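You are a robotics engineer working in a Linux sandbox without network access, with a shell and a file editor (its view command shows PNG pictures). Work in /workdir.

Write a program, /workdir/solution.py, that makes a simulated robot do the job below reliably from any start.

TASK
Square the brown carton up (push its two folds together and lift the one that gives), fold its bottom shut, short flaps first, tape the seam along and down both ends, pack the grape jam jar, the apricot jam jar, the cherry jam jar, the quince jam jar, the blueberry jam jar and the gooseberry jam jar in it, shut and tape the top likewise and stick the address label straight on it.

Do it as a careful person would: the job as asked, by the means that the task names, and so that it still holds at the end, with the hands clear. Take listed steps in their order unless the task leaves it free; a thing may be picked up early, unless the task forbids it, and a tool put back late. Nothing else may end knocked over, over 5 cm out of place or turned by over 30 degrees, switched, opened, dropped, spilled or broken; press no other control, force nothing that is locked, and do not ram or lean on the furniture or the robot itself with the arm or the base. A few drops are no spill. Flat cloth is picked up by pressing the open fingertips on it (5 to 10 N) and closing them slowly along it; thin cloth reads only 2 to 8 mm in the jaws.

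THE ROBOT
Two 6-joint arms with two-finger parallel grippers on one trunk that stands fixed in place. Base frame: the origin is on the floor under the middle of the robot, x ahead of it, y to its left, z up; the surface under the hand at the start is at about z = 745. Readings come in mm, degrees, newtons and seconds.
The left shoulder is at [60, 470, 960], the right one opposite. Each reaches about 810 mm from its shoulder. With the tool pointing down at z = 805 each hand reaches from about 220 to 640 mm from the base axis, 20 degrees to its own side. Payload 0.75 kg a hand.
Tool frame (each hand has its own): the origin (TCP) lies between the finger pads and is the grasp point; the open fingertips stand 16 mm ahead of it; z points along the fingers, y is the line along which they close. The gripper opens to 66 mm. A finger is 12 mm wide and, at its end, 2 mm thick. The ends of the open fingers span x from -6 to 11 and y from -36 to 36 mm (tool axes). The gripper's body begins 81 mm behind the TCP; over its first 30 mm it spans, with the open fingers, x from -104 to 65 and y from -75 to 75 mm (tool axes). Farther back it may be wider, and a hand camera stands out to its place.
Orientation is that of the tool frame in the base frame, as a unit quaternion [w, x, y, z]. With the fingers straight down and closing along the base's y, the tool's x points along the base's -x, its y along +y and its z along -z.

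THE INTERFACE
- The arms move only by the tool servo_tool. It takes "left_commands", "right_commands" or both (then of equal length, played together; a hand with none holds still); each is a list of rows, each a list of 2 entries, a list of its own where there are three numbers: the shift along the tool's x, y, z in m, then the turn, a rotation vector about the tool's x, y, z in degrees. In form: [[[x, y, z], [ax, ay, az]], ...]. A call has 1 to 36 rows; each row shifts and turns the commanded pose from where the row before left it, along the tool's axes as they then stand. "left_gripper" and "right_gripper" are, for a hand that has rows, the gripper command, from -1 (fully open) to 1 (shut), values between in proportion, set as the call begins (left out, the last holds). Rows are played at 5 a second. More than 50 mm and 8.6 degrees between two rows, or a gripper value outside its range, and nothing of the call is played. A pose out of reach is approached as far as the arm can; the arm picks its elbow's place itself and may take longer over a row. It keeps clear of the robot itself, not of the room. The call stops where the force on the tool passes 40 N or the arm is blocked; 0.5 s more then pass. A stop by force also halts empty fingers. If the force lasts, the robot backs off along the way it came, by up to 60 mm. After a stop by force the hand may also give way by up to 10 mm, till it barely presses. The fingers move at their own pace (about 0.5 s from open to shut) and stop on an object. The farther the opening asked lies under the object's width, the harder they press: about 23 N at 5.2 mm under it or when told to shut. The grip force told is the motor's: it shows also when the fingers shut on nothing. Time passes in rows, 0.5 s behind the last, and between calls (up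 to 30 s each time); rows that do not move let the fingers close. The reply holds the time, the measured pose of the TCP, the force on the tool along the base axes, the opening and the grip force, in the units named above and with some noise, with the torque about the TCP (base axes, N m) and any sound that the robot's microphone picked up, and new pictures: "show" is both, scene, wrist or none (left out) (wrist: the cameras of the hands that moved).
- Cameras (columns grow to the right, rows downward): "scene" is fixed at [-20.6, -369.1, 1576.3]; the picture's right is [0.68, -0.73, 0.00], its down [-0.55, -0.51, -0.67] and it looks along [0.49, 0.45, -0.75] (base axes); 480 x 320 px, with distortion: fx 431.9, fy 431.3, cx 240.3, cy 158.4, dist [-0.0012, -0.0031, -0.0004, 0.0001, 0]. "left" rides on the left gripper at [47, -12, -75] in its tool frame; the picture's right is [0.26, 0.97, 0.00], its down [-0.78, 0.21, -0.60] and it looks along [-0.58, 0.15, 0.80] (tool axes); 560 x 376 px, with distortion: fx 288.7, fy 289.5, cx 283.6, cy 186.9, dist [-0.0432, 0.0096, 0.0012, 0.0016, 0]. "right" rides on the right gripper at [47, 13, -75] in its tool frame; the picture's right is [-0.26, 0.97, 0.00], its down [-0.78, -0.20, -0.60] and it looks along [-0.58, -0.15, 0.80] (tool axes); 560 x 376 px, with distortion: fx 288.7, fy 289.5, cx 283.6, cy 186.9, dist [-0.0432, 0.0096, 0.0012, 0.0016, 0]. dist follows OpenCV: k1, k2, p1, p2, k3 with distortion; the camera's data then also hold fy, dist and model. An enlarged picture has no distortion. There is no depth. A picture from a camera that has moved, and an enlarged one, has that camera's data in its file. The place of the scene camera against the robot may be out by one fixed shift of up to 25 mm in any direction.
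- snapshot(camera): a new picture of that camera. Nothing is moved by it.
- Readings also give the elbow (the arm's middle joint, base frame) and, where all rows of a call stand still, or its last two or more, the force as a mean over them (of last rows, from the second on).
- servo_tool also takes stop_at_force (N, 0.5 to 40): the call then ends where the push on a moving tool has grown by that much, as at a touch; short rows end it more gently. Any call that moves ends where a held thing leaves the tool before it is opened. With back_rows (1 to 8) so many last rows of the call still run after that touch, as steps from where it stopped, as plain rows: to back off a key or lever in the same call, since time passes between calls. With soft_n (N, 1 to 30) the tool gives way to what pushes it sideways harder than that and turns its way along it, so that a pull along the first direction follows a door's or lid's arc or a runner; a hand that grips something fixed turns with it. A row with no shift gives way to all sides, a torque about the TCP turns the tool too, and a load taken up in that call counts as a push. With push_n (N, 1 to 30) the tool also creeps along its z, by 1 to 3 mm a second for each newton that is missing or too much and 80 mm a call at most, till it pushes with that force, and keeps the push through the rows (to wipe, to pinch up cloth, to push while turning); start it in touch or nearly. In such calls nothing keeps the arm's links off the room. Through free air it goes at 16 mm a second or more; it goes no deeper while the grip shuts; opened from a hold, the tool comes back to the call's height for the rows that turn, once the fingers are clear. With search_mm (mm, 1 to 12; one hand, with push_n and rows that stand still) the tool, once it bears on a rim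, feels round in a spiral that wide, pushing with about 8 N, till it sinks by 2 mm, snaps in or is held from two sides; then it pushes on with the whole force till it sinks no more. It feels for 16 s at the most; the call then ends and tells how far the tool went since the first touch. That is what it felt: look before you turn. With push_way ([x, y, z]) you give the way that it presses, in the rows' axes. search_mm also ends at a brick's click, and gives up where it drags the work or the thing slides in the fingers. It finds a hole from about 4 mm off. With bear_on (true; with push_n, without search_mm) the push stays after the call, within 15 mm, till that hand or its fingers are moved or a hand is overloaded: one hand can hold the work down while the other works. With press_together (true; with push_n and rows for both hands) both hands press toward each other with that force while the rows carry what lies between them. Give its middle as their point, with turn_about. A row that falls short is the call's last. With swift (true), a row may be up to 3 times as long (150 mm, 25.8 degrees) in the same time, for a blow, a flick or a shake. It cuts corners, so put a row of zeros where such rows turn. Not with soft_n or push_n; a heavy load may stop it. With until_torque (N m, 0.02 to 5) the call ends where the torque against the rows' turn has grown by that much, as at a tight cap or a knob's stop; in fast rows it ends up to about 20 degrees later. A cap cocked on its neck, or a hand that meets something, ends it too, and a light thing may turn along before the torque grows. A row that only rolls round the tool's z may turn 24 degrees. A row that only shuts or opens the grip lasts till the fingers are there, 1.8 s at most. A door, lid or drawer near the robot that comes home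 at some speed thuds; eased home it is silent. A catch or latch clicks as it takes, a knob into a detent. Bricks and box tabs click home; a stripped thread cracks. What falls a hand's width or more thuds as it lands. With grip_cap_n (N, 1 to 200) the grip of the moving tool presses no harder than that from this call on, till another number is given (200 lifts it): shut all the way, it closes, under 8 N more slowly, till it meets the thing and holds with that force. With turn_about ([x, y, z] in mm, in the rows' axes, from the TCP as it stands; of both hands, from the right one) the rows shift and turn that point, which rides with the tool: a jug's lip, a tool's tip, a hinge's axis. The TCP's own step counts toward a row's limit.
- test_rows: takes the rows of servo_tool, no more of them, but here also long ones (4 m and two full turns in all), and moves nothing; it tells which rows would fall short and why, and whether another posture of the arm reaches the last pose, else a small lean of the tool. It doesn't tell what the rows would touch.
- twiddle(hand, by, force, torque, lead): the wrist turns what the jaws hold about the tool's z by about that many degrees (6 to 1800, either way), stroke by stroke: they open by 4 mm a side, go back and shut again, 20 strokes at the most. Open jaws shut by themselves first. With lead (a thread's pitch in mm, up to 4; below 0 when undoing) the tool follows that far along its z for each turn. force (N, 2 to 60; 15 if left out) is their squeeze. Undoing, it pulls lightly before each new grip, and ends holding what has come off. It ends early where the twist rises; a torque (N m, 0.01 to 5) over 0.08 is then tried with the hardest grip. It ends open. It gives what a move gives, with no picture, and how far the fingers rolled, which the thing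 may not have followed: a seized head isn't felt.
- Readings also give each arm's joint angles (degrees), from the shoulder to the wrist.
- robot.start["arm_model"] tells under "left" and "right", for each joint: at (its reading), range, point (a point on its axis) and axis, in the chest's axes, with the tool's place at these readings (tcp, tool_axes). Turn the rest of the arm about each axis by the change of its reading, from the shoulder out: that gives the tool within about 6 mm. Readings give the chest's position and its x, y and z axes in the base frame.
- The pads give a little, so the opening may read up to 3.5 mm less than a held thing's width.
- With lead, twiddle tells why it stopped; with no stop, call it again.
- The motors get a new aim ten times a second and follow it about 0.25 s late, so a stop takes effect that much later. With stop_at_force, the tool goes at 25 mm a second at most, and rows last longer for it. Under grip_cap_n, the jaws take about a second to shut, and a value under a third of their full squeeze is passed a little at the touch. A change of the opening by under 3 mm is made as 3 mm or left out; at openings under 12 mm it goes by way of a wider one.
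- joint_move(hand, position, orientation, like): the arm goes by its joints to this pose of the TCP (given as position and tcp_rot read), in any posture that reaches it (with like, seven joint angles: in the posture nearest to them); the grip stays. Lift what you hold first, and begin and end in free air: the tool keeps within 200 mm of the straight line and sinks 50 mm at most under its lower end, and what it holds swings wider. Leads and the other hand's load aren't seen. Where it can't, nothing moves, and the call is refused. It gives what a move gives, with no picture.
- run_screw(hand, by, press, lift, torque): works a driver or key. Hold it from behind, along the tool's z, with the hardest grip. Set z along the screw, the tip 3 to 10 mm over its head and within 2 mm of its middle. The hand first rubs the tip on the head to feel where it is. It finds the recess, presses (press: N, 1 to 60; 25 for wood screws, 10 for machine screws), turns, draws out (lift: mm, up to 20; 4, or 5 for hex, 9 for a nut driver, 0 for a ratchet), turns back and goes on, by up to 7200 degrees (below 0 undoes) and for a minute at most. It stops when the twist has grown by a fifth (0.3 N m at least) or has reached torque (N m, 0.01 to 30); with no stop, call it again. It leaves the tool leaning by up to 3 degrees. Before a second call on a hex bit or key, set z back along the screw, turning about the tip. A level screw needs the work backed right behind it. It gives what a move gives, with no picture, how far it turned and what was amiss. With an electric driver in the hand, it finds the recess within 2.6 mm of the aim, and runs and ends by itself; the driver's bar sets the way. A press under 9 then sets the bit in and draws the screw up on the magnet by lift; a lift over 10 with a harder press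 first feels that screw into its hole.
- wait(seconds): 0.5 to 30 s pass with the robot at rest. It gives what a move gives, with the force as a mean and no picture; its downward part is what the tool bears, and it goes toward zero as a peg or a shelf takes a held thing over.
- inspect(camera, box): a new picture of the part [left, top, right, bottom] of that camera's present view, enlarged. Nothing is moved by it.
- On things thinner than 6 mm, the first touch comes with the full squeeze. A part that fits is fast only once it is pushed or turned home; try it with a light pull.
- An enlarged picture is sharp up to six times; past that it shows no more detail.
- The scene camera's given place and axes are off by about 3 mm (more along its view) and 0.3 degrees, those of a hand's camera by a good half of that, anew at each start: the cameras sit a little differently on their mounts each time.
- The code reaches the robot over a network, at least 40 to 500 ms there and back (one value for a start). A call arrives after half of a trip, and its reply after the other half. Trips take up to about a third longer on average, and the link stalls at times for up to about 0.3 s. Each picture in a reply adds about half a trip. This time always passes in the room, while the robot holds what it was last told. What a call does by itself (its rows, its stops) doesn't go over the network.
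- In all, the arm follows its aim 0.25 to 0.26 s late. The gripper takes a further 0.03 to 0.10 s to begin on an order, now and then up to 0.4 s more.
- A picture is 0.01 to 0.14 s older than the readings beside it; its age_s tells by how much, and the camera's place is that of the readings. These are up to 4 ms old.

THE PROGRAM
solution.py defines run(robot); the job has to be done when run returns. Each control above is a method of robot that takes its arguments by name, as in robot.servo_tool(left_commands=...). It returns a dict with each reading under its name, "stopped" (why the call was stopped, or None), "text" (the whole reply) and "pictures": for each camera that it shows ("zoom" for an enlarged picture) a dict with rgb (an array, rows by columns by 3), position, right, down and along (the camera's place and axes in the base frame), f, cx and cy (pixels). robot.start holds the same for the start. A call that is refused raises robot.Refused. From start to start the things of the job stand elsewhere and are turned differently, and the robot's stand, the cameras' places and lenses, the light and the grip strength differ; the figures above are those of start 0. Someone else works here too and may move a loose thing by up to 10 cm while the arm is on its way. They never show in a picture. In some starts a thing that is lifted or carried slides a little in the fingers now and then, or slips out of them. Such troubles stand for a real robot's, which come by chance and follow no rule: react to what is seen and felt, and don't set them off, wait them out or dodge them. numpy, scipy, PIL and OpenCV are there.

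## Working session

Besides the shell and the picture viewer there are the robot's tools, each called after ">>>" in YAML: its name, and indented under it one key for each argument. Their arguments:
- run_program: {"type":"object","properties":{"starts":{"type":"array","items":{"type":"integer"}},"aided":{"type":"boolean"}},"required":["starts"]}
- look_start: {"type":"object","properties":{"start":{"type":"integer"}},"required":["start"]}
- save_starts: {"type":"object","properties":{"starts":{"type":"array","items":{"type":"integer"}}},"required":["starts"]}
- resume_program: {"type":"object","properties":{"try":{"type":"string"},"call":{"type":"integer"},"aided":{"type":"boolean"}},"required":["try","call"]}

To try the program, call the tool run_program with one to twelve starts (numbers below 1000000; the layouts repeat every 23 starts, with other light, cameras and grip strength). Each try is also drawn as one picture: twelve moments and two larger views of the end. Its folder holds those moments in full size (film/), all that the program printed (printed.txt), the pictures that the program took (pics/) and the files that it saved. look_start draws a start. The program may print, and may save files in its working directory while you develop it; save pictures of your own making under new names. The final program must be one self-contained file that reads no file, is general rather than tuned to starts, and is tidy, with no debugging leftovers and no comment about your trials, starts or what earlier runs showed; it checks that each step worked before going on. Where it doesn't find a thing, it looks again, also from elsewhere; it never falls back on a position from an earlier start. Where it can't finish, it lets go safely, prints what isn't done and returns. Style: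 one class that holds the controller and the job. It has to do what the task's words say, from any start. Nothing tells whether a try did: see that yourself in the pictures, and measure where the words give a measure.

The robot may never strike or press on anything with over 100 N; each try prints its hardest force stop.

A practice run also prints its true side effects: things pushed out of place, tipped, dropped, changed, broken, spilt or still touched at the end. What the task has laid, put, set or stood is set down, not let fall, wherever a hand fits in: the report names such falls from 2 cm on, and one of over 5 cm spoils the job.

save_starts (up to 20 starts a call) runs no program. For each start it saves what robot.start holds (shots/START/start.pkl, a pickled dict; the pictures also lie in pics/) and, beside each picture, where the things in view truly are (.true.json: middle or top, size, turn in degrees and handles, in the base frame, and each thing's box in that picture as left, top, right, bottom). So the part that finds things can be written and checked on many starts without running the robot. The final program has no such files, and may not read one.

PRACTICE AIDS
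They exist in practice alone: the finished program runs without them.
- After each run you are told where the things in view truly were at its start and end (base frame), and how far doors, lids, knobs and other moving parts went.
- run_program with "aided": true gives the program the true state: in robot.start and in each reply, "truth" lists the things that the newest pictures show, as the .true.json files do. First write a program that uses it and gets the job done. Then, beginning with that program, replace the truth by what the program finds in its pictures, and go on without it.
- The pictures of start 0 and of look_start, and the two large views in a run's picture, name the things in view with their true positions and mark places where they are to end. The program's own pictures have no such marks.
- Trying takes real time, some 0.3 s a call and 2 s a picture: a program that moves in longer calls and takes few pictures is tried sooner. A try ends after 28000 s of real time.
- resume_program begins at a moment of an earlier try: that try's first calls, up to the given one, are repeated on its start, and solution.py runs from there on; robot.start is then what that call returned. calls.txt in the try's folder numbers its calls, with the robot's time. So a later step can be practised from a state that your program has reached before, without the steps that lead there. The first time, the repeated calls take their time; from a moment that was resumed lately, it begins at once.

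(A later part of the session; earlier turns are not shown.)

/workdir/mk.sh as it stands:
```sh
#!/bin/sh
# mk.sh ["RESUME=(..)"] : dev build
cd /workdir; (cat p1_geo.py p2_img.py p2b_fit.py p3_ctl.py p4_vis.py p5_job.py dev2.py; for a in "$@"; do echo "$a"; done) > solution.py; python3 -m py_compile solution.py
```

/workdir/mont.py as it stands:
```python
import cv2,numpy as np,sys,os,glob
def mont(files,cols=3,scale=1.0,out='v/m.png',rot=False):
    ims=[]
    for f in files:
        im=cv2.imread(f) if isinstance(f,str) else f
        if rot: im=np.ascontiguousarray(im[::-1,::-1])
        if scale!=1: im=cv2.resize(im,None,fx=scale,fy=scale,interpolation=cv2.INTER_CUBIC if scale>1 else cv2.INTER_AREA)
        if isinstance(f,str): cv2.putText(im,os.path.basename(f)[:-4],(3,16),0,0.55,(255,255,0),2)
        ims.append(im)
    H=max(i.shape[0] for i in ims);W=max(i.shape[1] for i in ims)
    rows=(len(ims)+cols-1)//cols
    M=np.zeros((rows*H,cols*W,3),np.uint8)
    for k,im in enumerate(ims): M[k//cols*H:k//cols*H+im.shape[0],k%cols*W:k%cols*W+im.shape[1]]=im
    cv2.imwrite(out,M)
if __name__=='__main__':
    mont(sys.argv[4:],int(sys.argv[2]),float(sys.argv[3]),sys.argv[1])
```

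View /workdir/v/m.png

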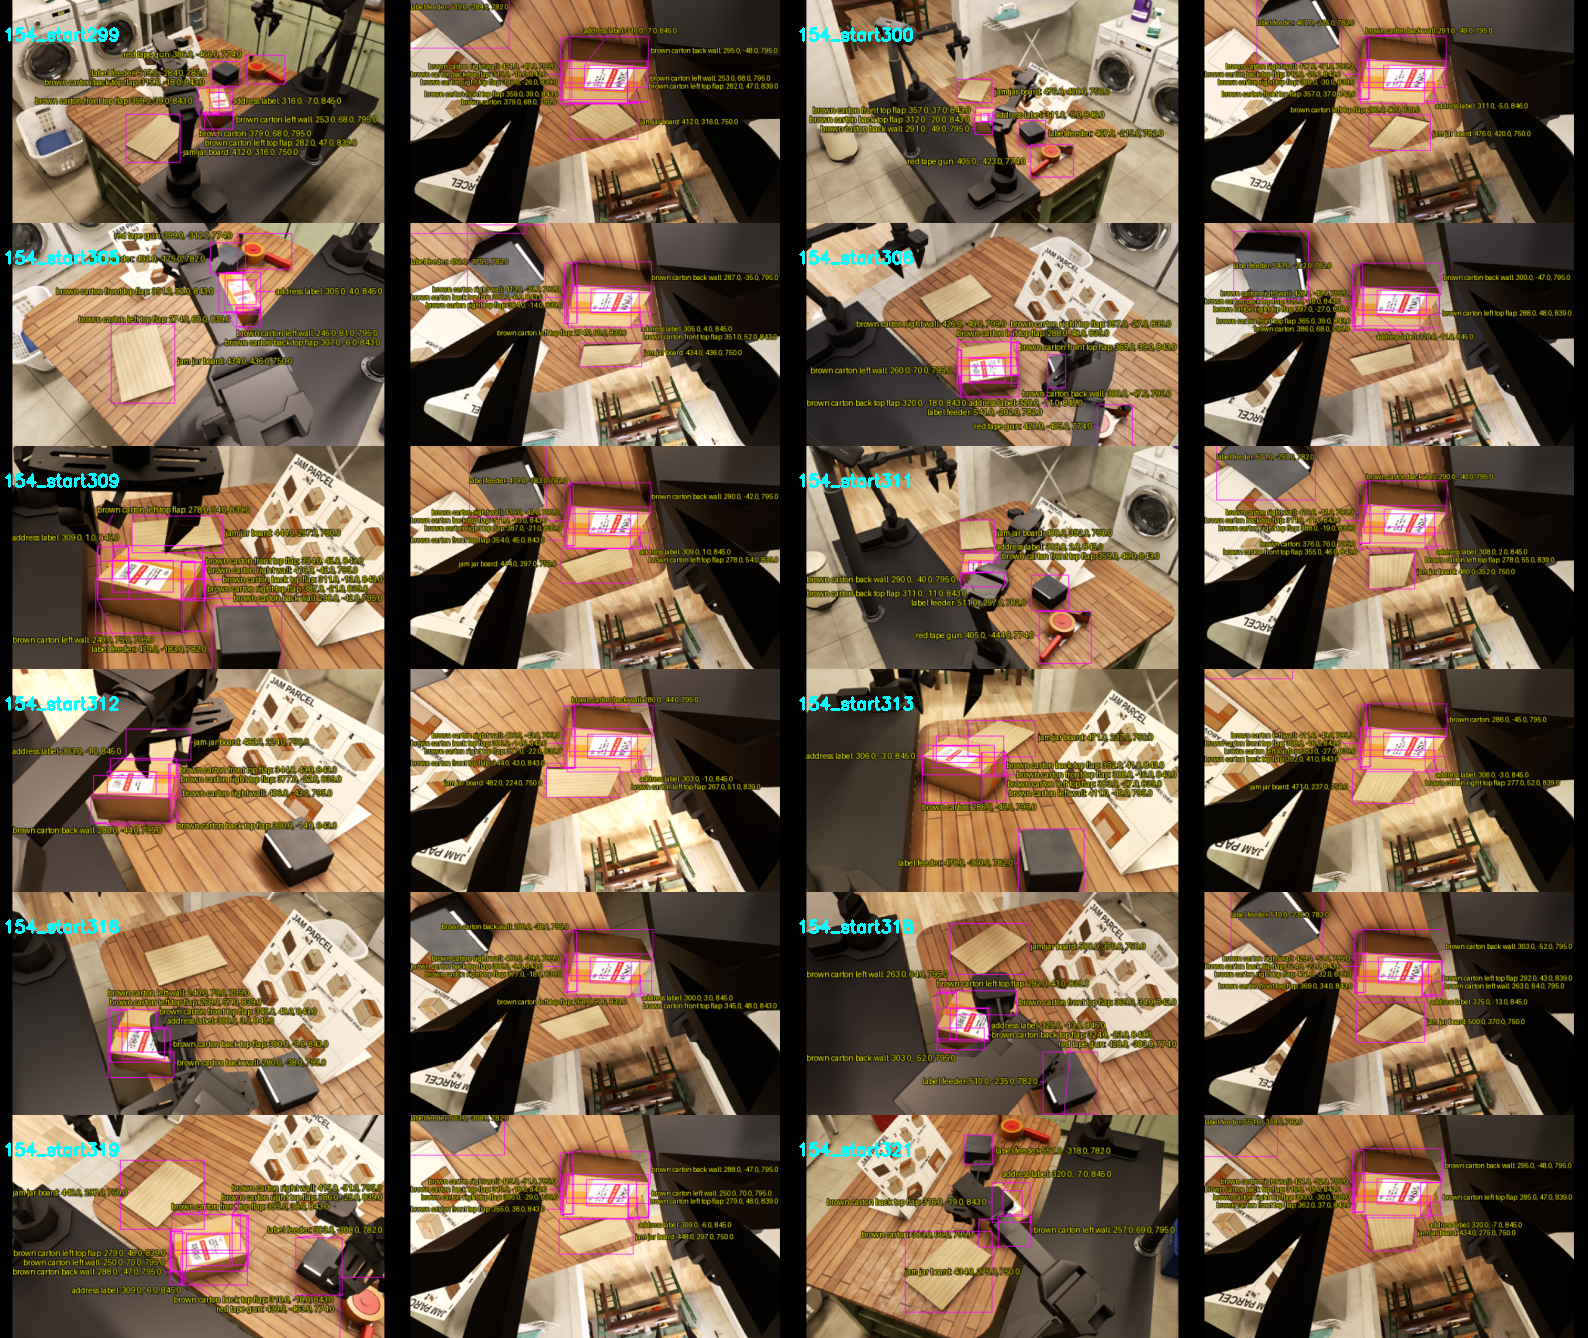

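```bash
cd /workdir && cat p2_img.py p2b_fit.py
```

```text
# ---------------------------------------------------------------------- pictures

def project(view, points):
    """Pixels of base-frame points in a view; points behind the camera land far outside."""
    X = (np.asarray(points, float) - view["C"]) @ view["R"]
    z = np.maximum(X[..., 2], 1e-3)
    x, y = np.clip(X[..., 0] / z, -2, 2), np.clip(X[..., 1] / z, -2, 2)
    k1, k2, p1, p2, _ = view["dist"]
    r2 = x * x + y * y
    g = 1 + k1 * r2 + k2 * r2 * r2
    return np.stack([view["cx"] + view["f"] * (x * g + 2 * p1 * x * y + p2 * (r2 + 2 * x * x)),
                     view["cy"] + view["fy"] * (y * g + p1 * (r2 + 2 * y * y) + 2 * p2 * x * y)], -1)


def sample(image, pixels, nearest=False):
    """The image's values at an array of pixels; zero outside."""
    u = np.asarray(pixels, np.float32)
    if not u.size:
        return np.zeros(u.shape[:-1] + image.shape[2:])
    flat = u if u.ndim == 3 else u.reshape(1, -1, 2)
    out = cv2.remap(image, flat[..., 0], flat[..., 1], cv2.INTER_NEAREST if nearest else cv2.INTER_LINEAR)
    return out.reshape(u.shape[:-1] + image.shape[2:])


def clear_of_fingers(rgb):
    """Mask of a hand's picture without the large black shapes at its lower rim."""
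    level = cv2.GaussianBlur(rgb.max(2), (0, 0), 1.5)
    dark = (level < 0.27 * np.percentile(level, 85)).astype(np.uint8)
    _, parts = cv2.connectedComponents(cv2.morphologyEx(dark, cv2.MORPH_OPEN, np.ones((5, 5))))
    rim = np.r_[parts[-1], parts[110:, 0], parts[110:, -1]]
    return cv2.erode(1 - np.isin(parts, rim[rim > 0]).astype(np.uint8), np.ones((7, 7)), borderValue=0)


def camera_pose(view, errors):
    """Where a hand's camera truly is, given the errors of the joints' zeros, of its seat and of the pedestal."""
    p, R = fk(arm_at(view["hand"], errors[12:]), view["q"] + errors[:6])
    place, axes = view["in_tool"]
    return p + R @ (place + errors[6:9]), R @ rot(errors[9:12]) @ axes


def table_features(view):
    """SIFT features of the view laid flat on the table: places, rays and descriptors."""
    cell, height = 1.25, TABLE + 5

    def laid(low, high, pitch):
        x, y = np.meshgrid(np.arange(low[0], high[0], pitch), np.arange(low[1], high[1], pitch))
        plane = np.stack([x, y, np.full(x.shape, height)], -1)
        pixels, near = project(view, plane), np.linalg.norm(plane - view["C"], axis=-1) < 2 * (view["C"][2] - TABLE)
        return plane, pixels, sample(cv2.erode(view["clear"], np.ones((7, 7))), pixels, nearest=True) * near

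    plane, _, mask = laid((170, -750), (900, 750), 10)
    if mask.sum() < 50:
        return None
    plane, pixels, mask = laid(plane[mask > 0].min(0), plane[mask > 0].max(0), cell)
    flat = sample(cv2.cvtColor(view["rgb"], cv2.COLOR_RGB2GRAY), pixels)
    sift = cv2.SIFT_create(contrastThreshold=0.01, edgeThreshold=12)
    keys = {(round(k.pt[0]), round(k.pt[1])): k for k in sift.detect(flat, mask) if k.size > 3}
    for key in keys.values():
        key.angle = 0
    keys, descriptors = sift.compute(flat, list(keys.values()))
    if len(keys) < 10:
        return None
    places = plane[0, 0] + cell * np.array([(*k.pt, 0) for k in keys])
    return places, (places - view["C"]) @ view["R"], np.sqrt(descriptors / descriptors.sum(1, keepdims=True))


def matched_rays(one, other):
    """Pairs of rays to the same marks on the table, from the features of two views."""
    distance = np.sqrt(np.maximum(2 - 2 * one[2] @ other[2].T, 0))
    distance[np.linalg.norm(one[0][:, None] - other[0], axis=2) > 95] = 2
    nearest, two = distance.argmin(1), np.partition(distance, 1, axis=1)
    mutual = distance.argmin(0)[nearest] == np.arange(len(nearest))
    i = np.flatnonzero(mutual & (two[:, 0] < np.minimum(0.85 * two[:, 1], 0.55)))
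    if len(i) >= 10:
        _, inliers = cv2.findHomography(one[0][i, :2], other[0][nearest[i], :2], cv2.RANSAC, 2.5)
        if inliers is not None and inliers.sum() >= 10:
            i = i[inliers[:, 0] > 0][:80]
            return np.stack([one[1][i], other[1][nearest[i]]], 1)
    return np.zeros((0, 2, 3))


def common_marks(views):
    """For each mark that two views share: the numbers of those views, and their rays to it."""
    features = [(k, found) for k, found in enumerate(map(table_features, views)) if found]
    matches = [((a, b), matched_rays(one, other)) for a, one in features for b, other in features if b < a]
    pairs = np.array([pair for pair, rays in matches for _ in rays])
    if len(pairs) < 200:
        raise RuntimeError("the table shows too few marks")
    return pairs, np.concatenate([rays for _, rays in matches])


# ---------------------------------------------------------------------- colours

def log_colours(rgb):
    """Log brightness, and the log ratios of red to green and of green to blue."""
    r, g, b = np.log(cv2.GaussianBlur(rgb.astype(np.float32), (0, 0), 0.7) + 6).transpose(2, 0, 1)
    return np.stack([(r + g) / 2, r - g, g - b], -1)


def table_tint(views):
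    """By how much a camera's colour ratios on the table differ from those of its wood in white light."""
    x, y = np.meshgrid(np.arange(280, 600, 8), np.arange(-600, 600, 8))
    plane, seen = np.stack([x, y, np.full_like(x, TABLE)], -1), []
    for view in views:
        pixels = project(view, plane)
        seen.append(sample(log_colours(view["rgb"]), pixels)[sample(view["clear"], pixels, nearest=True) > 0, 1:])
    red, yellow = np.concatenate(seen).T
    red, excess = red[red > 0.13], (yellow - red)[red > 0.13]
    wood = excess < np.percentile(excess, 20)
    for _ in range(6):
        wood = abs(excess - np.median(excess[wood])) < 0.05
    return np.median(red[wood]) + vec(0, np.median(excess[wood])) - WOOD


def likeness(view, colour):
    """How much each pixel looks like the named colour (0 to 1), and then its log colours; the view keeps the last."""
    if view.get("colour") != colour:
        light, red, yellow = (log_colours(view["rgb"]) - np.float32([0, *view["tint"]])).transpose(2, 0, 1)
        depth = np.hypot(red, yellow)
        if colour == "card":
            tests = (yellow - 0.92 * red - 0.1) / 0.09, (red - 0.04) / 0.05, light - 2.6
        elif colour == "white":
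            tests = (0.22 - depth) / 0.1, (light - np.percentile(light, 85) + 0.45) / 0.3
        else:
            hue, width, least = HUES[colour]
            tests = 2 - 2 * abs(wrap(np.degrees(np.arctan2(yellow, red)) - hue)) / width, (depth - least) / 0.15, light - 3
        image = np.stack([np.prod(np.clip(tests, 0, 1), 0), light, red, yellow], -1).astype(np.float32)
        view.update(colour=colour, likeness=image)
    return view["likeness"]


# ---------------------------------------------------------------------- fitting sheets to pictures
# A sheet is a block whose faces look along its y. A shape makes sheets of a row of numbers: x, y, yaw and more.

def level(middle, yaw, length, width, thickness=0.1):
    return middle, rot(EZ, yaw) @ rot(EX, 90), vec(length, thickness, width) / 2


def disc(middle, radius, thickness):
    return [level(middle, yaw, 2 * radius, 0.27 * radius, thickness) for yaw in range(0, 180, 15)]


def lid_shape(x):
    return disc(x - 5 * EZ, JAR_RADIUS - 1, 10)


def jar_part(x, start=-5, end=5, radius=JAR_RADIUS - 1):
    """A slice of a jar in any posture, measured along its axis from the middle of the lid."""
    axes = frame(jar_axis(x), y=heading(x[2] + 90))
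    return [(x[[0, 1, 3]] + axes @ middle, axes @ turned, half)
            for middle, turned, half in disc((start + end) / 2 * EZ, radius, end - start)]


def jam_shape(x):
    return [sheet for start in (-49, -38, -27) for sheet in jar_part(x, start, start + 11, 21.5)]


def jar_shape(x):
    return jar_part(x) + jam_shape(x)


def gun_shape(x):
    middle, axes = vec(*x[:2], GUN_LEVEL), rot(EZ, x[2])
    return [level(middle + 5 * axes[:, 0], x[2], 134, 22, 20), *disc(middle + axes @ ROLL + 26 * EZ, 38, 0.1)]


def label_shape(x, height=LABEL_LEVEL):
    return [level(vec(*x[:2], height), x[2], LABEL_LENGTH, LABEL_WIDTH)]


def board_shape(x):
    return [level(vec(*x[:2], TABLE + 5), x[2], 270, 180, 10)]


def leaflet_shape(x):
    return [block((-210, 0, 0), (210, 2, 282), vec(*x[:2], TABLE), rot(EZ, x[2] - 90) @ rot(EX, -20))]


LOOKS = {"tape gun": ("red", gun_shape), "label": ("white", label_shape), "board": ("card", board_shape),
         "leaflet": ("white", leaflet_shape), **{name: (name, lid_shape) for name in JARS}}


def first_hits(origin, ways, blocks):
    """For rays along unit ways: the number of the first block met (-1 for none), and how far off it is."""
    middles, axes, halves = map(np.array, zip(*blocks))
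    start = np.einsum("bj,bjk->bk", origin - middles, axes)
    step = 1 / (np.einsum("nj,bjk->nbk", ways, axes, optimize=True) + 1e-9)
    near, far = (-start * step - halves * abs(step)).max(2), (-start * step + halves * abs(step)).min(2)
    distance = np.where((near < far) & (near > 0), near, 9999)
    return np.where(distance.min(1) < 9999, distance.argmin(1), -1), distance.min(1)


@cache
def rim_of(length, width):
    """Points round a rectangle of these half sizes in the plane of x and z, and the outward ways there."""
    def spaced(half):
        return np.linspace(-half, half, 2 * max(1, round(half / 6)) + 1)[1::2]

    return np.array([(a * length, 0, t, a, 0, 0) for a in (-1, 1) for t in spaced(width)]
                    + [(t, 0, a * width, 0, 0, a) for a in (-1, 1) for t in spaced(length)])


def rims(sheets):
    """Points round the sheets: the number of each one's sheet, its place and its outward way."""
    parts = [(k, middle, axes, rim_of(half[0], half[2])) for k, (middle, axes, half) in enumerate(sheets)]
    return (np.concatenate([[k] * len(rim) for k, _, _, rim in parts]),
            np.concatenate([middle + rim[:, :3] @ axes.T for _, middle, axes, rim in parts]),
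            np.concatenate([rim[:, 3:] @ axes.T for _, _, axes, rim in parts]))


def seen_edges(origin, sheets, others=()):
    """The rim points that show as edges from a place: their numbers, places and ways across, and which are outline."""
    owner, points, outward = rims(sheets)
    _, axes, halves = map(np.array, zip(*sheets))
    normals, rays = axes[owner, :, 1], points - origin
    distance = np.linalg.norm(rays, axis=1, keepdims=True)
    across = np.cross(rays, np.cross(outward, normals))
    across *= (np.sign((across * outward).sum(1)) / np.linalg.norm(across, axis=1))[:, None]
    points = points + across * (halves[owner, 1] * abs((across * normals).sum(1)))[:, None]
    front, depth = first_hits(origin, (points - across - origin) / distance, [*sheets, *others])
    behind, beyond = first_hits(origin, (points + 3 * across - origin) / distance, sheets)
    flush = (behind >= 0) & (abs(beyond - distance[:, 0]) < 25) & (abs((axes[behind, :, 1] * normals).sum(1)) > 0.96)
    i = np.flatnonzero(((front == owner) | (depth > distance[:, 0] - 8)) & ~flush)
    return i, points[i], across[i], behind[i] < 0


def edge_offsets(view, colour, points, across, outline, reach):
    """Each point's pixel, mm per pixel across its edge, how far that way the picture has an edge, and how clear."""
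    pixels = project(view, points)
    normal = project(view, points + across) - pixels
    scale = np.linalg.norm(normal, axis=1, keepdims=True)
    normal, steps = normal / scale, np.arange(-16, 17) * np.maximum(0.7, reach * scale / 7)
    lines = pixels[:, None] + steps[..., None] * normal[:, None]
    profile = sum(sample(likeness(view, colour), lines + t * normal[:, None, ::-1] * (1, -1)) for t in range(-4, 5, 2)) / 5
    drop = 0.4 * (profile[:, :-4] - profile[:, 4:]) + 0.6 * (profile[:, 1:-3] - profile[:, 3:-1])
    contrast, steps = np.tanh(np.linalg.norm(drop[..., 1:], axis=-1) / 0.3), steps[:, 2:-2]
    strength = np.where(outline[:, None], 0.7 * drop[..., 0] + 0.3 * contrast, 0.7 * contrast).clip(0)
    weights = (strength * np.exp(-0.5 * (steps / (reach * scale + 0.7)) ** 2)) ** 6 + 1e-30
    weights *= abs(np.arange(steps.shape[1]) - weights.argmax(1)[:, None]) <= 2
    weights /= weights.sum(1, keepdims=True)
    return pixels, normal / scale, (weights * steps).sum(1) / scale[:, 0], (weights * strength).sum(1)


def fit(views, colour, shape, start, spread, others=(), reaches=(10, 7, 5, 4, 3, 2, 2)):
    """Move the shape's numbers, by about their spread at most, till its edges lie on those in the views.

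    Gives the numbers, and for each edge point in sight how well the pictures bear it out (0 to 1).
    """
    x, free, support = vec(*start), np.flatnonzero(spread), []
    for reach in reaches:
        sheets, support = shape(x), []
        moves = np.array([rims(shape(x + 0.1 * np.eye(len(x))[k]))[1] for k in free]) / 0.1 - rims(sheets)[1] / 0.1
        stiffness = vec(*spread)[free] ** -2
        H, pull = np.diag(stiffness), (start - x)[free] * stiffness
        for view in views:
            found = seen_edges(view["C"], sheets, [*others, *view["arm"]])
            clear = sample(view["clear"], project(view, found[1]), nearest=True) > 0
            if clear.any():
                i, points, across, outline = (part[clear] for part in found)
                pixels, normal, offset, strength = edge_offsets(view, colour, points, across, outline, reach)
                J = ((project(view, points + moves[:, i]) - pixels) * normal).sum(2)
                weight = 0.3 * strength**2 / (reach**2 / 2 + offset**2)
                H, pull = H + J * weight @ J.T, pull + J @ (weight * offset)
                foreign = sample(likeness(view, colour), project(view, points - 5 * across))[:, 0] < 0.15
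                support += list(np.where(foreign & outline & (colour == "card"), -0.3,
                                         np.minimum(strength / 0.45, 1) * np.exp(-(offset / 3.5) ** 2)))
        x[free] += np.linalg.solve(H, pull)
    return x, np.array(support)


def merit(support):
    """How much speaks for a fit, less what speaks against it."""
    return (support - 0.35).sum()


def likeliest(fits, lead=0):
    """The fit with the most merit, given the first one's lead."""
    return fits[np.argmax([merit(support) + lead * (k == 0) for k, (_, support) in enumerate(fits)])]


def borne_out(support):
    return support.sum() / (len(support) + 3)


def search(views, colour, shape, guess, span, turns, taken, cover=lambda x: (), pitch=8):
    """The three likeliest starts for a fit, from a sweep of the shape's outline over turns and places not taken."""
    grid = np.mgrid[-span:span + 1:pitch, -span:span + 1:pitch, :1].reshape(3, -1).T
    for place in taken:
        grid = grid[np.linalg.norm(grid[:, :2] + guess[:2] - place[:2], axis=1) > 40]
    images = [np.where(view["clear"], likeness(view, colour)[..., 0] + 1, -99).astype(np.float32) for view in views]
    found = []
    for turn in turns:
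        x, total = guess + turn * np.eye(len(guess))[2], -1e-6 * (grid**2).sum(1)
        sheets = shape(x)
        for view, image in zip(views, images):
            _, points, across, outline = seen_edges(view["C"], sheets, cover(x))
            inside, outside = (sample(image, project(view, grid[:, None] + (points + side * pitch * across)[outline]), True)
                               for side in (-0.7, 0.7))
            total += np.where(np.minimum(inside, outside) > 0, inside - outside, 0).sum(1)
        x[:2] += grid[total.argmax(), :2]
        found.append((total.max(), x))
    return [x for _, x in sorted(found, key=lambda pair: -pair[0])[:3]]


def locate(views, colour, shape, guess, spread, span, turns=(0,), others=(), lead=None, taken=()):
    """The best fit of the shape within the span and the turns of the guess, which itself counts if it has a lead."""
    starts = [guess] * bool(lead) + search(views, colour, shape, guess, span, turns, taken)
    return likeliest([fit(views, colour, shape, start, spread, others) for start in starts], lead or 0)


def locate_jar(views, name, guess, span, taken):
    """The state of a jar that stands upright, lies on its side or is upside down, and how well it is borne out."""
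    def starts(shape, tilt, height, turns=(0,), **options):
        return search(views, name, shape, vec(*guess[:2], 0, TABLE + height, tilt), span, turns, taken, **options)

    def fitted(x):
        spread = vec(10, 10, 12 * (x[4] == 90), 5, 0)
        x, lid = fit(views, name, jar_part, x, spread, jar_part(x, -46, -10, 23))
        x, whole = fit(views, name, jar_shape, x, spread / 3, reaches=(3, 2))
        return x, (borne_out(lid) + borne_out(whole)) / 2

    lying = starts(jar_part, 90, 30, range(0, 180, 20))
    every = [*starts(jar_part, 0, 57), *lying, *[x + vec(0, 0, 180, 0, 0) for x in lying],
             *starts(jar_shape, 180, 10), *starts(jar_part, 180, 8, cover=jam_shape, pitch=5)]
    return max(map(fitted, every), key=lambda found: found[1])


def carton_spread(state):
    """How far each of the carton's numbers may be off; the flaps of a flat or shut one stay as they are."""
    return CARTON_SPREAD * ((np.arange(13) < 5) | (state[4] > 15 and not is_shut(state)))


def fit_carton(views, guesses, others, span=110, turns=(0, -8, 8, -16, 16)):
    """The carton's state that suits the views best, near one of the guesses or with another skew and other flaps."""
    def from_(start):
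        return fit(views, "card", plates, start, carton_spread(start), others)

    def scan(k, values):
        one = np.arange(13) == k
        fits = [fit(views, "card", plates, np.where(one, value, found[0]), one * 12, others, (7, 4, 2)) for value in values]
        return likeliest([found, from_(likeliest(fits)[0])], 7)

    found = likeliest([locate(views, "card", plates, guess, carton_spread(guess), span, turns, others, 3)
                       for guess in guesses], 12)
    found = scan(4, range(5, 140, 15))
    if carton_spread(found[0])[5]:
        for k in range(5, 9):
            found = scan(k, range(-30, 106, 15))
    for jolt in np.random.default_rng(0).normal(0, 0.35, (8, 13)) * CARTON_SPREAD * (np.arange(13) < 5):
        found = likeliest([found, from_(found[0] + jolt)], 2)
    return from_(plainest(found[0]))


def slots_in(views, flat):
    """How much darker than the card beside them the places are where the flat's upper side should have its slots."""
    middle, u, v = ground(flat)
    across, along = np.arange(-11, 12) + SHORT - LONG, np.arange(58, 110, 4)
    depths = []
    for view, side in product(views, (-1, 1)):
        pixels = project(view, middle + 2 * BOARD * EZ + across[:, None, None] * u + side * along[:, None] * v)
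        if sample(view["clear"], pixels, nearest=True).all():
            light = sample(likeness(view, "card"), pixels)[..., 1].mean(1)
            depths.append((np.minimum(light[:-8], light[8:]) - light[4:-4]).max())
    return np.mean(depths or 0)


def seat_of(x):
    """The point of the gun at the TCP and the tool's axes, in the gun's frame, from that point's x and z and the pitch."""
    return vec(x[0], 0, x[1]), down(0, -x[2])


def fit_seat(view):
    """How the gun sits in the jaws: roughly by the red patch that its handle makes, then by the handle's edges.

    The handle is so near the camera that it is fitted at five times its size.
    """
    def patch(x):
        point, R = seat_of(x)
        points = 5 * (edges - point) @ R
        rays = (points - near["C"]) @ near["R"]
        hull = cv2.convexHull(project(near, points[abs(rays[:, :2]).max(1) < 1.9 * rays[:, 2]]).astype(np.int32))
        return redness[cv2.fillConvexPoly(np.zeros(redness.shape, np.uint8), hull, 1) > 0].sum()

    def handle(x):
        point, R = seat_of(x)
        return [(5 * (middle - point) @ R, R.T @ axes, 5 * half)
                for middle, axes, half in (level(vec(20, 0, 17), 0, 98, 13), block((-29, 10.9, -13), (67, 11, 12)))]

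    (p, R), colours = view["tool"], likeness(view, "red")
    near = {**view, "C": 5 * (view["C"] - p) @ R, "R": R.T @ view["R"], "arm": []}
    edges = np.array([(x, a * y, b * z) for x, a, b, (y, z) in product(range(-65, 70, 2), (-1, 1), (-1, 1), ((11, 12), (6, 17)))])
    light, red = colours[..., 1], colours[..., 2] - colours[..., 3]
    redness = np.where(red > np.maximum(0.25, 14 * np.exp(-light)), 1, -np.clip(light - 3, 0, 0.6))
    starts = [max((vec(47, z, pitch) for pitch in np.arange(-25, 66, 1.5)), key=patch) for z in range(-11, 26, 2)]
    return likeliest([fit([near], "red", handle, start, (3, 2, 2), reaches=(10, 7, 5, 3, 2))
                      for start in sorted(starts, key=patch, reverse=True)[:4]], 1)
```

```bash
cd /workdir && python3 - <<'EOF'
import cv2,glob
from mont import mont
fs=sorted(glob.glob('runs/154_start305/pics/*_left.png'))[1:10]
ims=[]
for f in fs:
    im=cv2.imread(f)[::-1,::-1].copy(); cv2.putText(im,f[-12:],(3,16),0,0.55,(255,255,0),2); ims.append(im)
mont(ims,3,0.9,'v/m.png')
EOF
cat chk.py; ls runs | grep -E "^1[345][0-9]_" | wc -l; ls runs/*/data.pkl | wc -l; grep -h "^.see sight_all\|^.see <listcomp>" runs/140_*/log.txt runs/15[0-3]*/log.txt | awk '{print $3, $(NF-4)}' | grep -E "apricot" | sort -k2 | head -30
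```

```text
import sys,pickle; from solution import *
def load(run,k=0):
    D=pickle.load(open(f'runs/{run}/data.pkl','rb'))
    for d in D:
        for v in d['views']: v['rgb']=cv2.imdecode(v['rgb'],1); v['clear']=clear_of_fingers(v['rgb'])
    return D
if __name__=='__main__':
  D=load(sys.argv[1]); V=D[0]['views']; E=D[1]['errors']
  F=[(k,f) for k,f in enumerate(map(table_features,V)) if f]
  P=[]
  for a,one in F:
    for b,other in F:
      if b<a:
        for r in matched_rays(one,other):
            (C1,R1),(C2,R2)=[camera_pose(V[k],E[V[k]['hand']]) for k in (a,b)]
            w1,w2=unit(R1@r[0]),unit(R2@r[1]); t=np.linalg.lstsq(np.c_[w1,-w2],C2-C1,rcond=None)[0]
            if w1@w2<.95: P.append((C1+t[0]*w1+C2+t[1]*w2)/2)
  P=np.array(P); print(len(P))
  for y in range(-700,700,100):
    print(y,[('%d:%.1f'%(len(q),np.median(q[:,2])-745) if len(q)>3 else '-') for x in range(200,700,100) for q in [P[(abs(P[:,0]-x-50)<50)&(abs(P[:,1]-y-50)<50)]]])
72
159
apricot 0.29/113
apricot 0.55/246
apricot 0.57/96
apricot 0.59/92
apricot 0.62/127
apricot 0.63/127
apricot 0.65/122
apricot 0.67/121
apricot 0.70/140
apricot 0.71/140
apricot 0.73/131
apricot 0.74/130
apricot 0.74/145
apricot 0.79/144
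apricot 0.79/90
apricot 0.80/142
apricot 0.80/142
apricot 0.81/128
apricot 0.81/128
apricot 0.81/164
apricot 0.81/166
apricot 0.81/95
apricot 0.82/131
apricot 0.82/131
apricot 0.84/171
apricot 0.84/171
apricot 0.84/260
apricot 0.85/159
apricot 0.85/160
apricot 0.86/161
```

View /workdir/v/m.png

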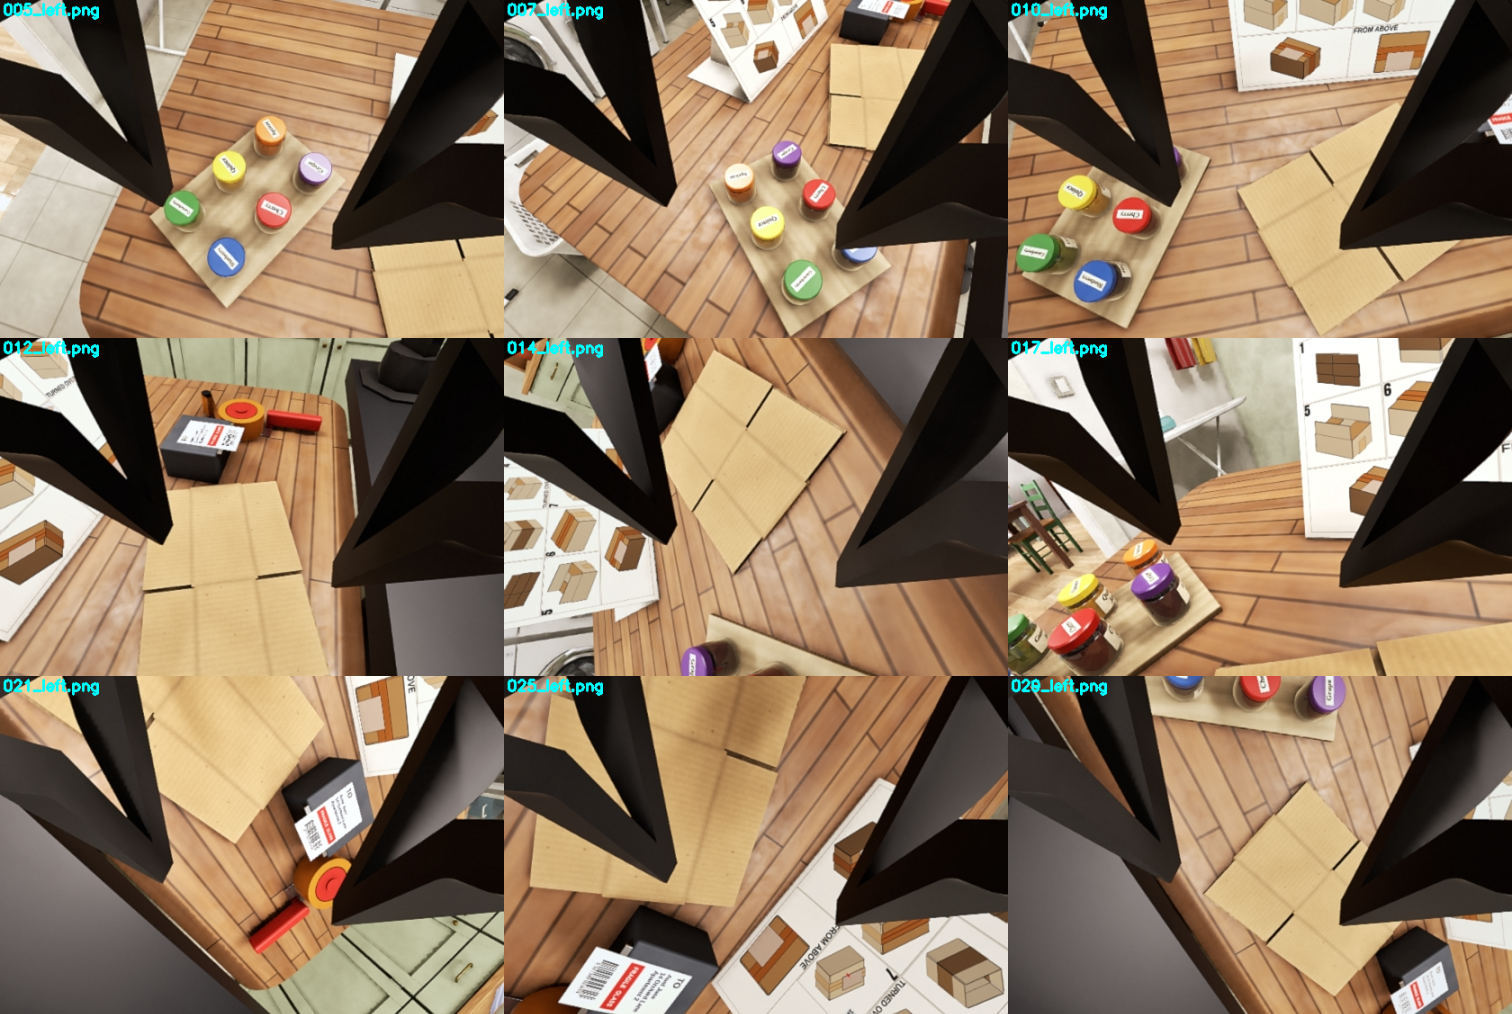

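```bash
cd /workdir && grep -l "not to be seen" runs/*/log.txt; grep -h "apricot" runs/140_start282/log.txt | head -5; sed -n 150,220p dev2.py; ./mk.sh "MAXTROUBLE=3" "UNTIL=1"
```

```text
runs/118_start29/log.txt
runs/119_start29/log.txt
runs/150_start282/log.txt
.see sight_all apricot 533 430 812 0.61/92 
.see sight_all apricot 539 422 812 0.80/90 
== 5 packing the apricot jam jar
.see find apricot 537 422 812 0.74/24 
.see pack apricot 539 422 812 0.69/24 
        o = ('  label', ((vec(*place[:2], 0)-M) @ np.c_[u, w]).round(), round(place[2]-s.box[2]), '%.2f' % borne_out(support))
        if s.aided():
            s.scene(); L = s.T['address label']
            o += ('true', ((vec(*L['centre'])-M) @ np.c_[u, w, EZ]).round(), 'yaw', round(wrap(L['yaw']+90-s.box[2])), 'tilt', L['tilt'], L['foot_top_z'])
        s.note(*o)
    def steps(s):
        steps = list(enumerate(super().steps()))
        if 'RESUME' in globals():
            first = RESUME[1]
            if isinstance(first, str): first = 2 if first == 'shut1' else 10; steps[first] = (first, ('tape', lambda e=first == 2, once=[1]: (once and once.pop() and s.tape_end(e), s.close_end(e))))
            steps = steps[first:]
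        def wrapped(k, name, step):
            if s.stage != name: s.stage = name; s.note('==', k, name); s.mark(k)
            if k >= globals().get('UNTIL', 99): raise KeyError('until')
            step()
        return [(name, partial(wrapped, k, name, step)) for k, (name, step) in steps]
def run(robot):
    b = Dev(robot)
    try: globals().get('TEST', Dev.work)(b); b.note('END t%.0f calls %d real %.0f cpu %.0f' % (b.last['t'], b.n, time.time()-b.t0, time.process_time()))
    except Exception as e: b.note('EXC', '/'.join(f'{x.name}:{x.lineno}' for x in traceback.extract_tb(e.__traceback__)[2:]), repr(e)); print('EXC', b.stage, repr(e))
    pickle.dump(b.DATA, open('data.pkl', 'wb'))
    return b
```

>>> run_program:
  starts: [305]
  aided: true

```text
start 305: the program ran to its end; ended at 178 s after 99 calls; force stops 0; side effects: none; picture: runs/155_start305/film.png
truly, at the start (base frame, mm): brown carton middle [362.0, 123.0, 747.0], turned -70.0 degrees; grape jam jar middle [487.0, 352.0, 783.0], turned 67.0 degrees; brown carton inside top [323.0, 109.0, 818.0], turned -70.0 degrees; apricot jam jar middle [533.0, 429.0, 783.0], turned 45.0 degrees; cherry jam jar middle [411.0, 397.0, 783.0], turned 79.0 degrees; quince jam jar middle [457.0, 474.0, 783.0], turned 54.0 degrees; blueberry jam jar middle [336.0, 442.0, 783.0], turned 59.0 degrees; gooseberry jam jar middle [382.0, 519.0, 783.0], turned 71.0 degrees; address label middle [466.0, -175.0, 820.0], turned -91.0 degrees; brown carton front bottom flap middle [283.0, 95.0, 747.0], turned to 0.0 degrees (shut 90.0, open 0.0); brown carton left bottom flap middle [277.0, 125.0, 753.0], turned to 0.0 degrees (shut 90.0, open 0.0); brown carton back bottom flap middle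 [330.0, -37.0, 756.0], turned to 0.0 degrees (shut 90.0, open 0.0); brown carton left wall middle [352.0, 152.0, 753.0], turned to 2.0 degrees (shut 90.0, open 0.0); brown carton back wall middle [409.0, -9.0, 756.0], turned to 178.0 degrees (shut 90.0, open 0.0); brown carton left top flap middle [427.0, 178.0, 753.0], turned to 0.0 degrees (shut 90.0, open 0.0); brown carton front top flap middle [441.0, 151.0, 747.0], turned to 0.0 degrees (shut 90.0, open 0.0)
truly, at the end (base frame, mm): brown carton middle [362.0, 123.0, 747.0], turned -70.0 degrees; grape jam jar middle [487.0, 352.0, 783.0], turned 67.0 degrees; brown carton inside top [323.0, 109.0, 818.0], turned -70.0 degrees; apricot jam jar middle [533.0, 429.0, 783.0], turned 45.0 degrees; cherry jam jar middle [411.0, 397.0, 783.0], turned 79.0 degrees; quince jam jar middle [457.0, 474.0, 783.0], turned 54.0 degrees; blueberry jam jar middle [336.0, 442.0, 783.0], turned 59.0 degrees; gooseberry jam jar middle [382.0, 519.0, 783.0], turned 71.0 degrees; address label middle [466.0, -175.0, 820.0], turned -91.0 degrees; red tape gun middle [400.0, -322.0, 774.0], turned 0.0 degrees; brown carton left wall middle [352.0, 152.0, 753.0], turned to 2.0 degrees (shut 90.0, open 0.0); brown carton left bottom flap middle [277.0, 125.0, 753.0], turned to 0.0 degrees (shut 90.0, open 0.0); label feeder middle [492.0, -175.0, 782.0], turned -91.0 degrees; brown carton left top flap middle [427.0, 178.0, 753.0], turned to 0.0 degrees (shut 90.0, open 0.0); jam jar board middle [434.0, 436.0, 750.0], turned 59.0 degrees; brown carton front bottom flap middle [283.0, 95.0, 747.0], turned to 0.0 degrees (shut 90.0, open 0.0)
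truly, parts that move: brown carton front bottom flap turns from 90 (shut) to 0 (open) degrees: 0 at the start, 0 to 0 on the way, 0 at the end; brown carton left bottom flap turns from 90 (shut) to 0 (open) degrees: 0 at the start, 0 to 0 on the way, 0 at the end; brown carton back bottom flap turns from 90 (shut) to 0 (open) degrees: 0 at the start, 0 to 0 on the way, 0 at the end; brown carton left wall turns from 90 (shut) to 0 (open) degrees: 2 at the start, 2 to 2 on the way, 2 at the end; brown carton back wall turns from 90 (shut) to 0 (open) degrees: 178 at the start, 178 to 178 on the way, 178 at the end; brown carton left top flap turns from 90 (shut) to 0 (open) degrees: 0 at the start, 0 to 0 on the way, 0 at the end; brown carton front top flap turns from 90 (shut) to 0 (open) degrees: 0 at the start, 0 to 0 on the way, 0 at the end; brown carton back top flap turns from 90 (shut) to 0 (open) degrees: 0 at the start, 0 to 0 on the way, 0 at the end
Trouble: not to be seen: apricot
EXC squaring the carton up KeyError('until')
```

```bash
cd /workdir && grep -E "see|SEE|TROUBLE|calib" runs/155_start305/log.txt | cut -c1-150; grep -E "see|SEE|TROUBLE" runs/150_start282/log.txt | head -22 | cut -c1-150
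```

```text
calibrated 2382 2.05 [[-1.13, 0.7, 0.16, 2.85, -1.75, -0.14, -0.28, -0.15, 0.72, -0.19, -0.19, 0.0, 0.49, -0.09], [-2.19, 0.13, 0.17, 4.29, 0.87, -0.2
.see sight_all blueberry 339 441 812 0.59/112 err 3 -1 0
.see sight_all grape 487 353 812 0.57/127 err 0 1 0
.see sight_all cherry 413 397 812 0.72/141 err 2 -0 0
.see sight_all gooseberry 384 518 812 0.65/124 err 2 -1 0
.see sight_all quince 458 473 812 0.70/139 err 1 -1 0
.see sight_all apricot 457 431 812 0.30/121 err -76 2 0
.see sight_all tape gun 305 -338 -0 0.77/222 err -2 1 -0
.see sight_all label 464 -178 -1 0.86/185 err -2 -3 -0
TROUBLE wrapped:2722/find_things:2692/find_things:1411/sight_all:1393 not to be seen: apricot call 46
calibrated 2819 1.47 [[-0.91, 0.59, 0.17, 2.81, -1.95, 0.04, -0.55, -0.96, 1.39, -0.21, -0.02, 0.01, 0.62, -0.08], [-2.13, 0.17, 0.15, 4.36, 0.77, -0.
.see sight_all blueberry 339 441 812 0.60/109 err 3 -1 0
.see sight_all grape 486 352 812 0.56/133 err -1 0 0
.see sight_all cherry 413 396 812 0.66/141 err 2 -1 0
.see sight_all gooseberry 384 517 812 0.60/129 err 2 -2 0
.see sight_all quince 459 472 812 0.64/142 err 2 -2 0
.see sight_all apricot 534 419 812 0.39/105 err 1 -10 0
.see sight_all tape gun 304 -338 -0 0.77/210 err -3 1 -0
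.see sight_all label 464 -177 -0 0.77/186 err -2 -2 1
.see sight_all board 437 432 148 0.25/454 
.see sight_all leaflet 623 16 -3 0.64/255 
calibrated 2819 0.58 [[-0.62, 0.62, -0.24, 2.96, -1.68, -0.1, 0.27, 0.06, -0.49, -0.21, -0.03, -0.0, 0.11, -0.43], [-2.07, 0.51, -0.3, 4.34, 1.04, -0.
.see sight_all blueberry 340 440 812 0.76/110 err 4 -2 0
.see sight_all grape 490 349 812 0.78/135 err 3 -3 0
.see sight_all cherry 415 394 812 0.87/134 err 4 -3 0
.see sight_all gooseberry 386 516 812 0.78/131 err 4 -3 0
.see sight_all quince 462 470 812 0.85/138 err 5 -4 0
.see sight_all apricot 537 425 812 0.71/104 err 4 -4 0
.see sight_all tape gun 306 -338 0 0.85/213 err -1 1 0
.see sight_all label 467 -176 -1 0.94/189 err 1 -1 -0
.see sight_all board 439 433 149 0.46/463 
.see sight_all leaflet 629 13 -4 0.74/266 
.see sight_all blueberry 341 441 812 0.64/107 err 5 -1 0
.see sight_all grape 490 353 812 0.62/126 err 3 1 0
.see sight_all cherry 415 397 812 0.73/130 err 4 -0 0
.see sight_all gooseberry 386 519 812 0.68/121 err 4 -0 0
.see sight_all quince 460 474 812 0.70/133 err 3 -0 0
.see sight_all apricot 462 437 812 0.29/113 err -71 8 0
.see sight_all tape gun 306 -342 -0 0.83/224 err -1 -3 -0
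.see sight_all label 467 -181 -1 0.90/182 err 1 -6 -0
TROUBLE wrapped:2718/find_things:2688/find_things:1408/sight_all:1390 not to be seen: apricot call 46
.see sight_all blueberry 340 439 812 0.63/113 err 4 -3 0
.see sight_all grape 488 351 812 0.62/135 err 1 -1 0
.see sight_all cherry 415 395 812 0.72/124 err 4 -2 0
.see sight_all gooseberry 386 516 812 0.67/129 err 4 -3 0
.see sight_all quince 460 471 812 0.66/136 err 3 -3 0
.see sight_all apricot 534 427 812 0.57/96 err 1 -2 0
.see sight_all tape gun 304 -342 -0 0.81/207 err -3 -3 -0
.see sight_all label 465 -181 -1 0.88/183 err -1 -6 0
.see sight_all board 439 432 149 0.31/454 
.see sight_all leaflet 625 13 -4 0.62/255 
.see sight_all blueberry 341 437 812 0.80/113 err 5 -5 0
.see sight_all grape 491 346 812 0.81/135 err 4 -6 0
.see sight_all cherry 416 391 812 0.91/120 err 5 -6 0
```

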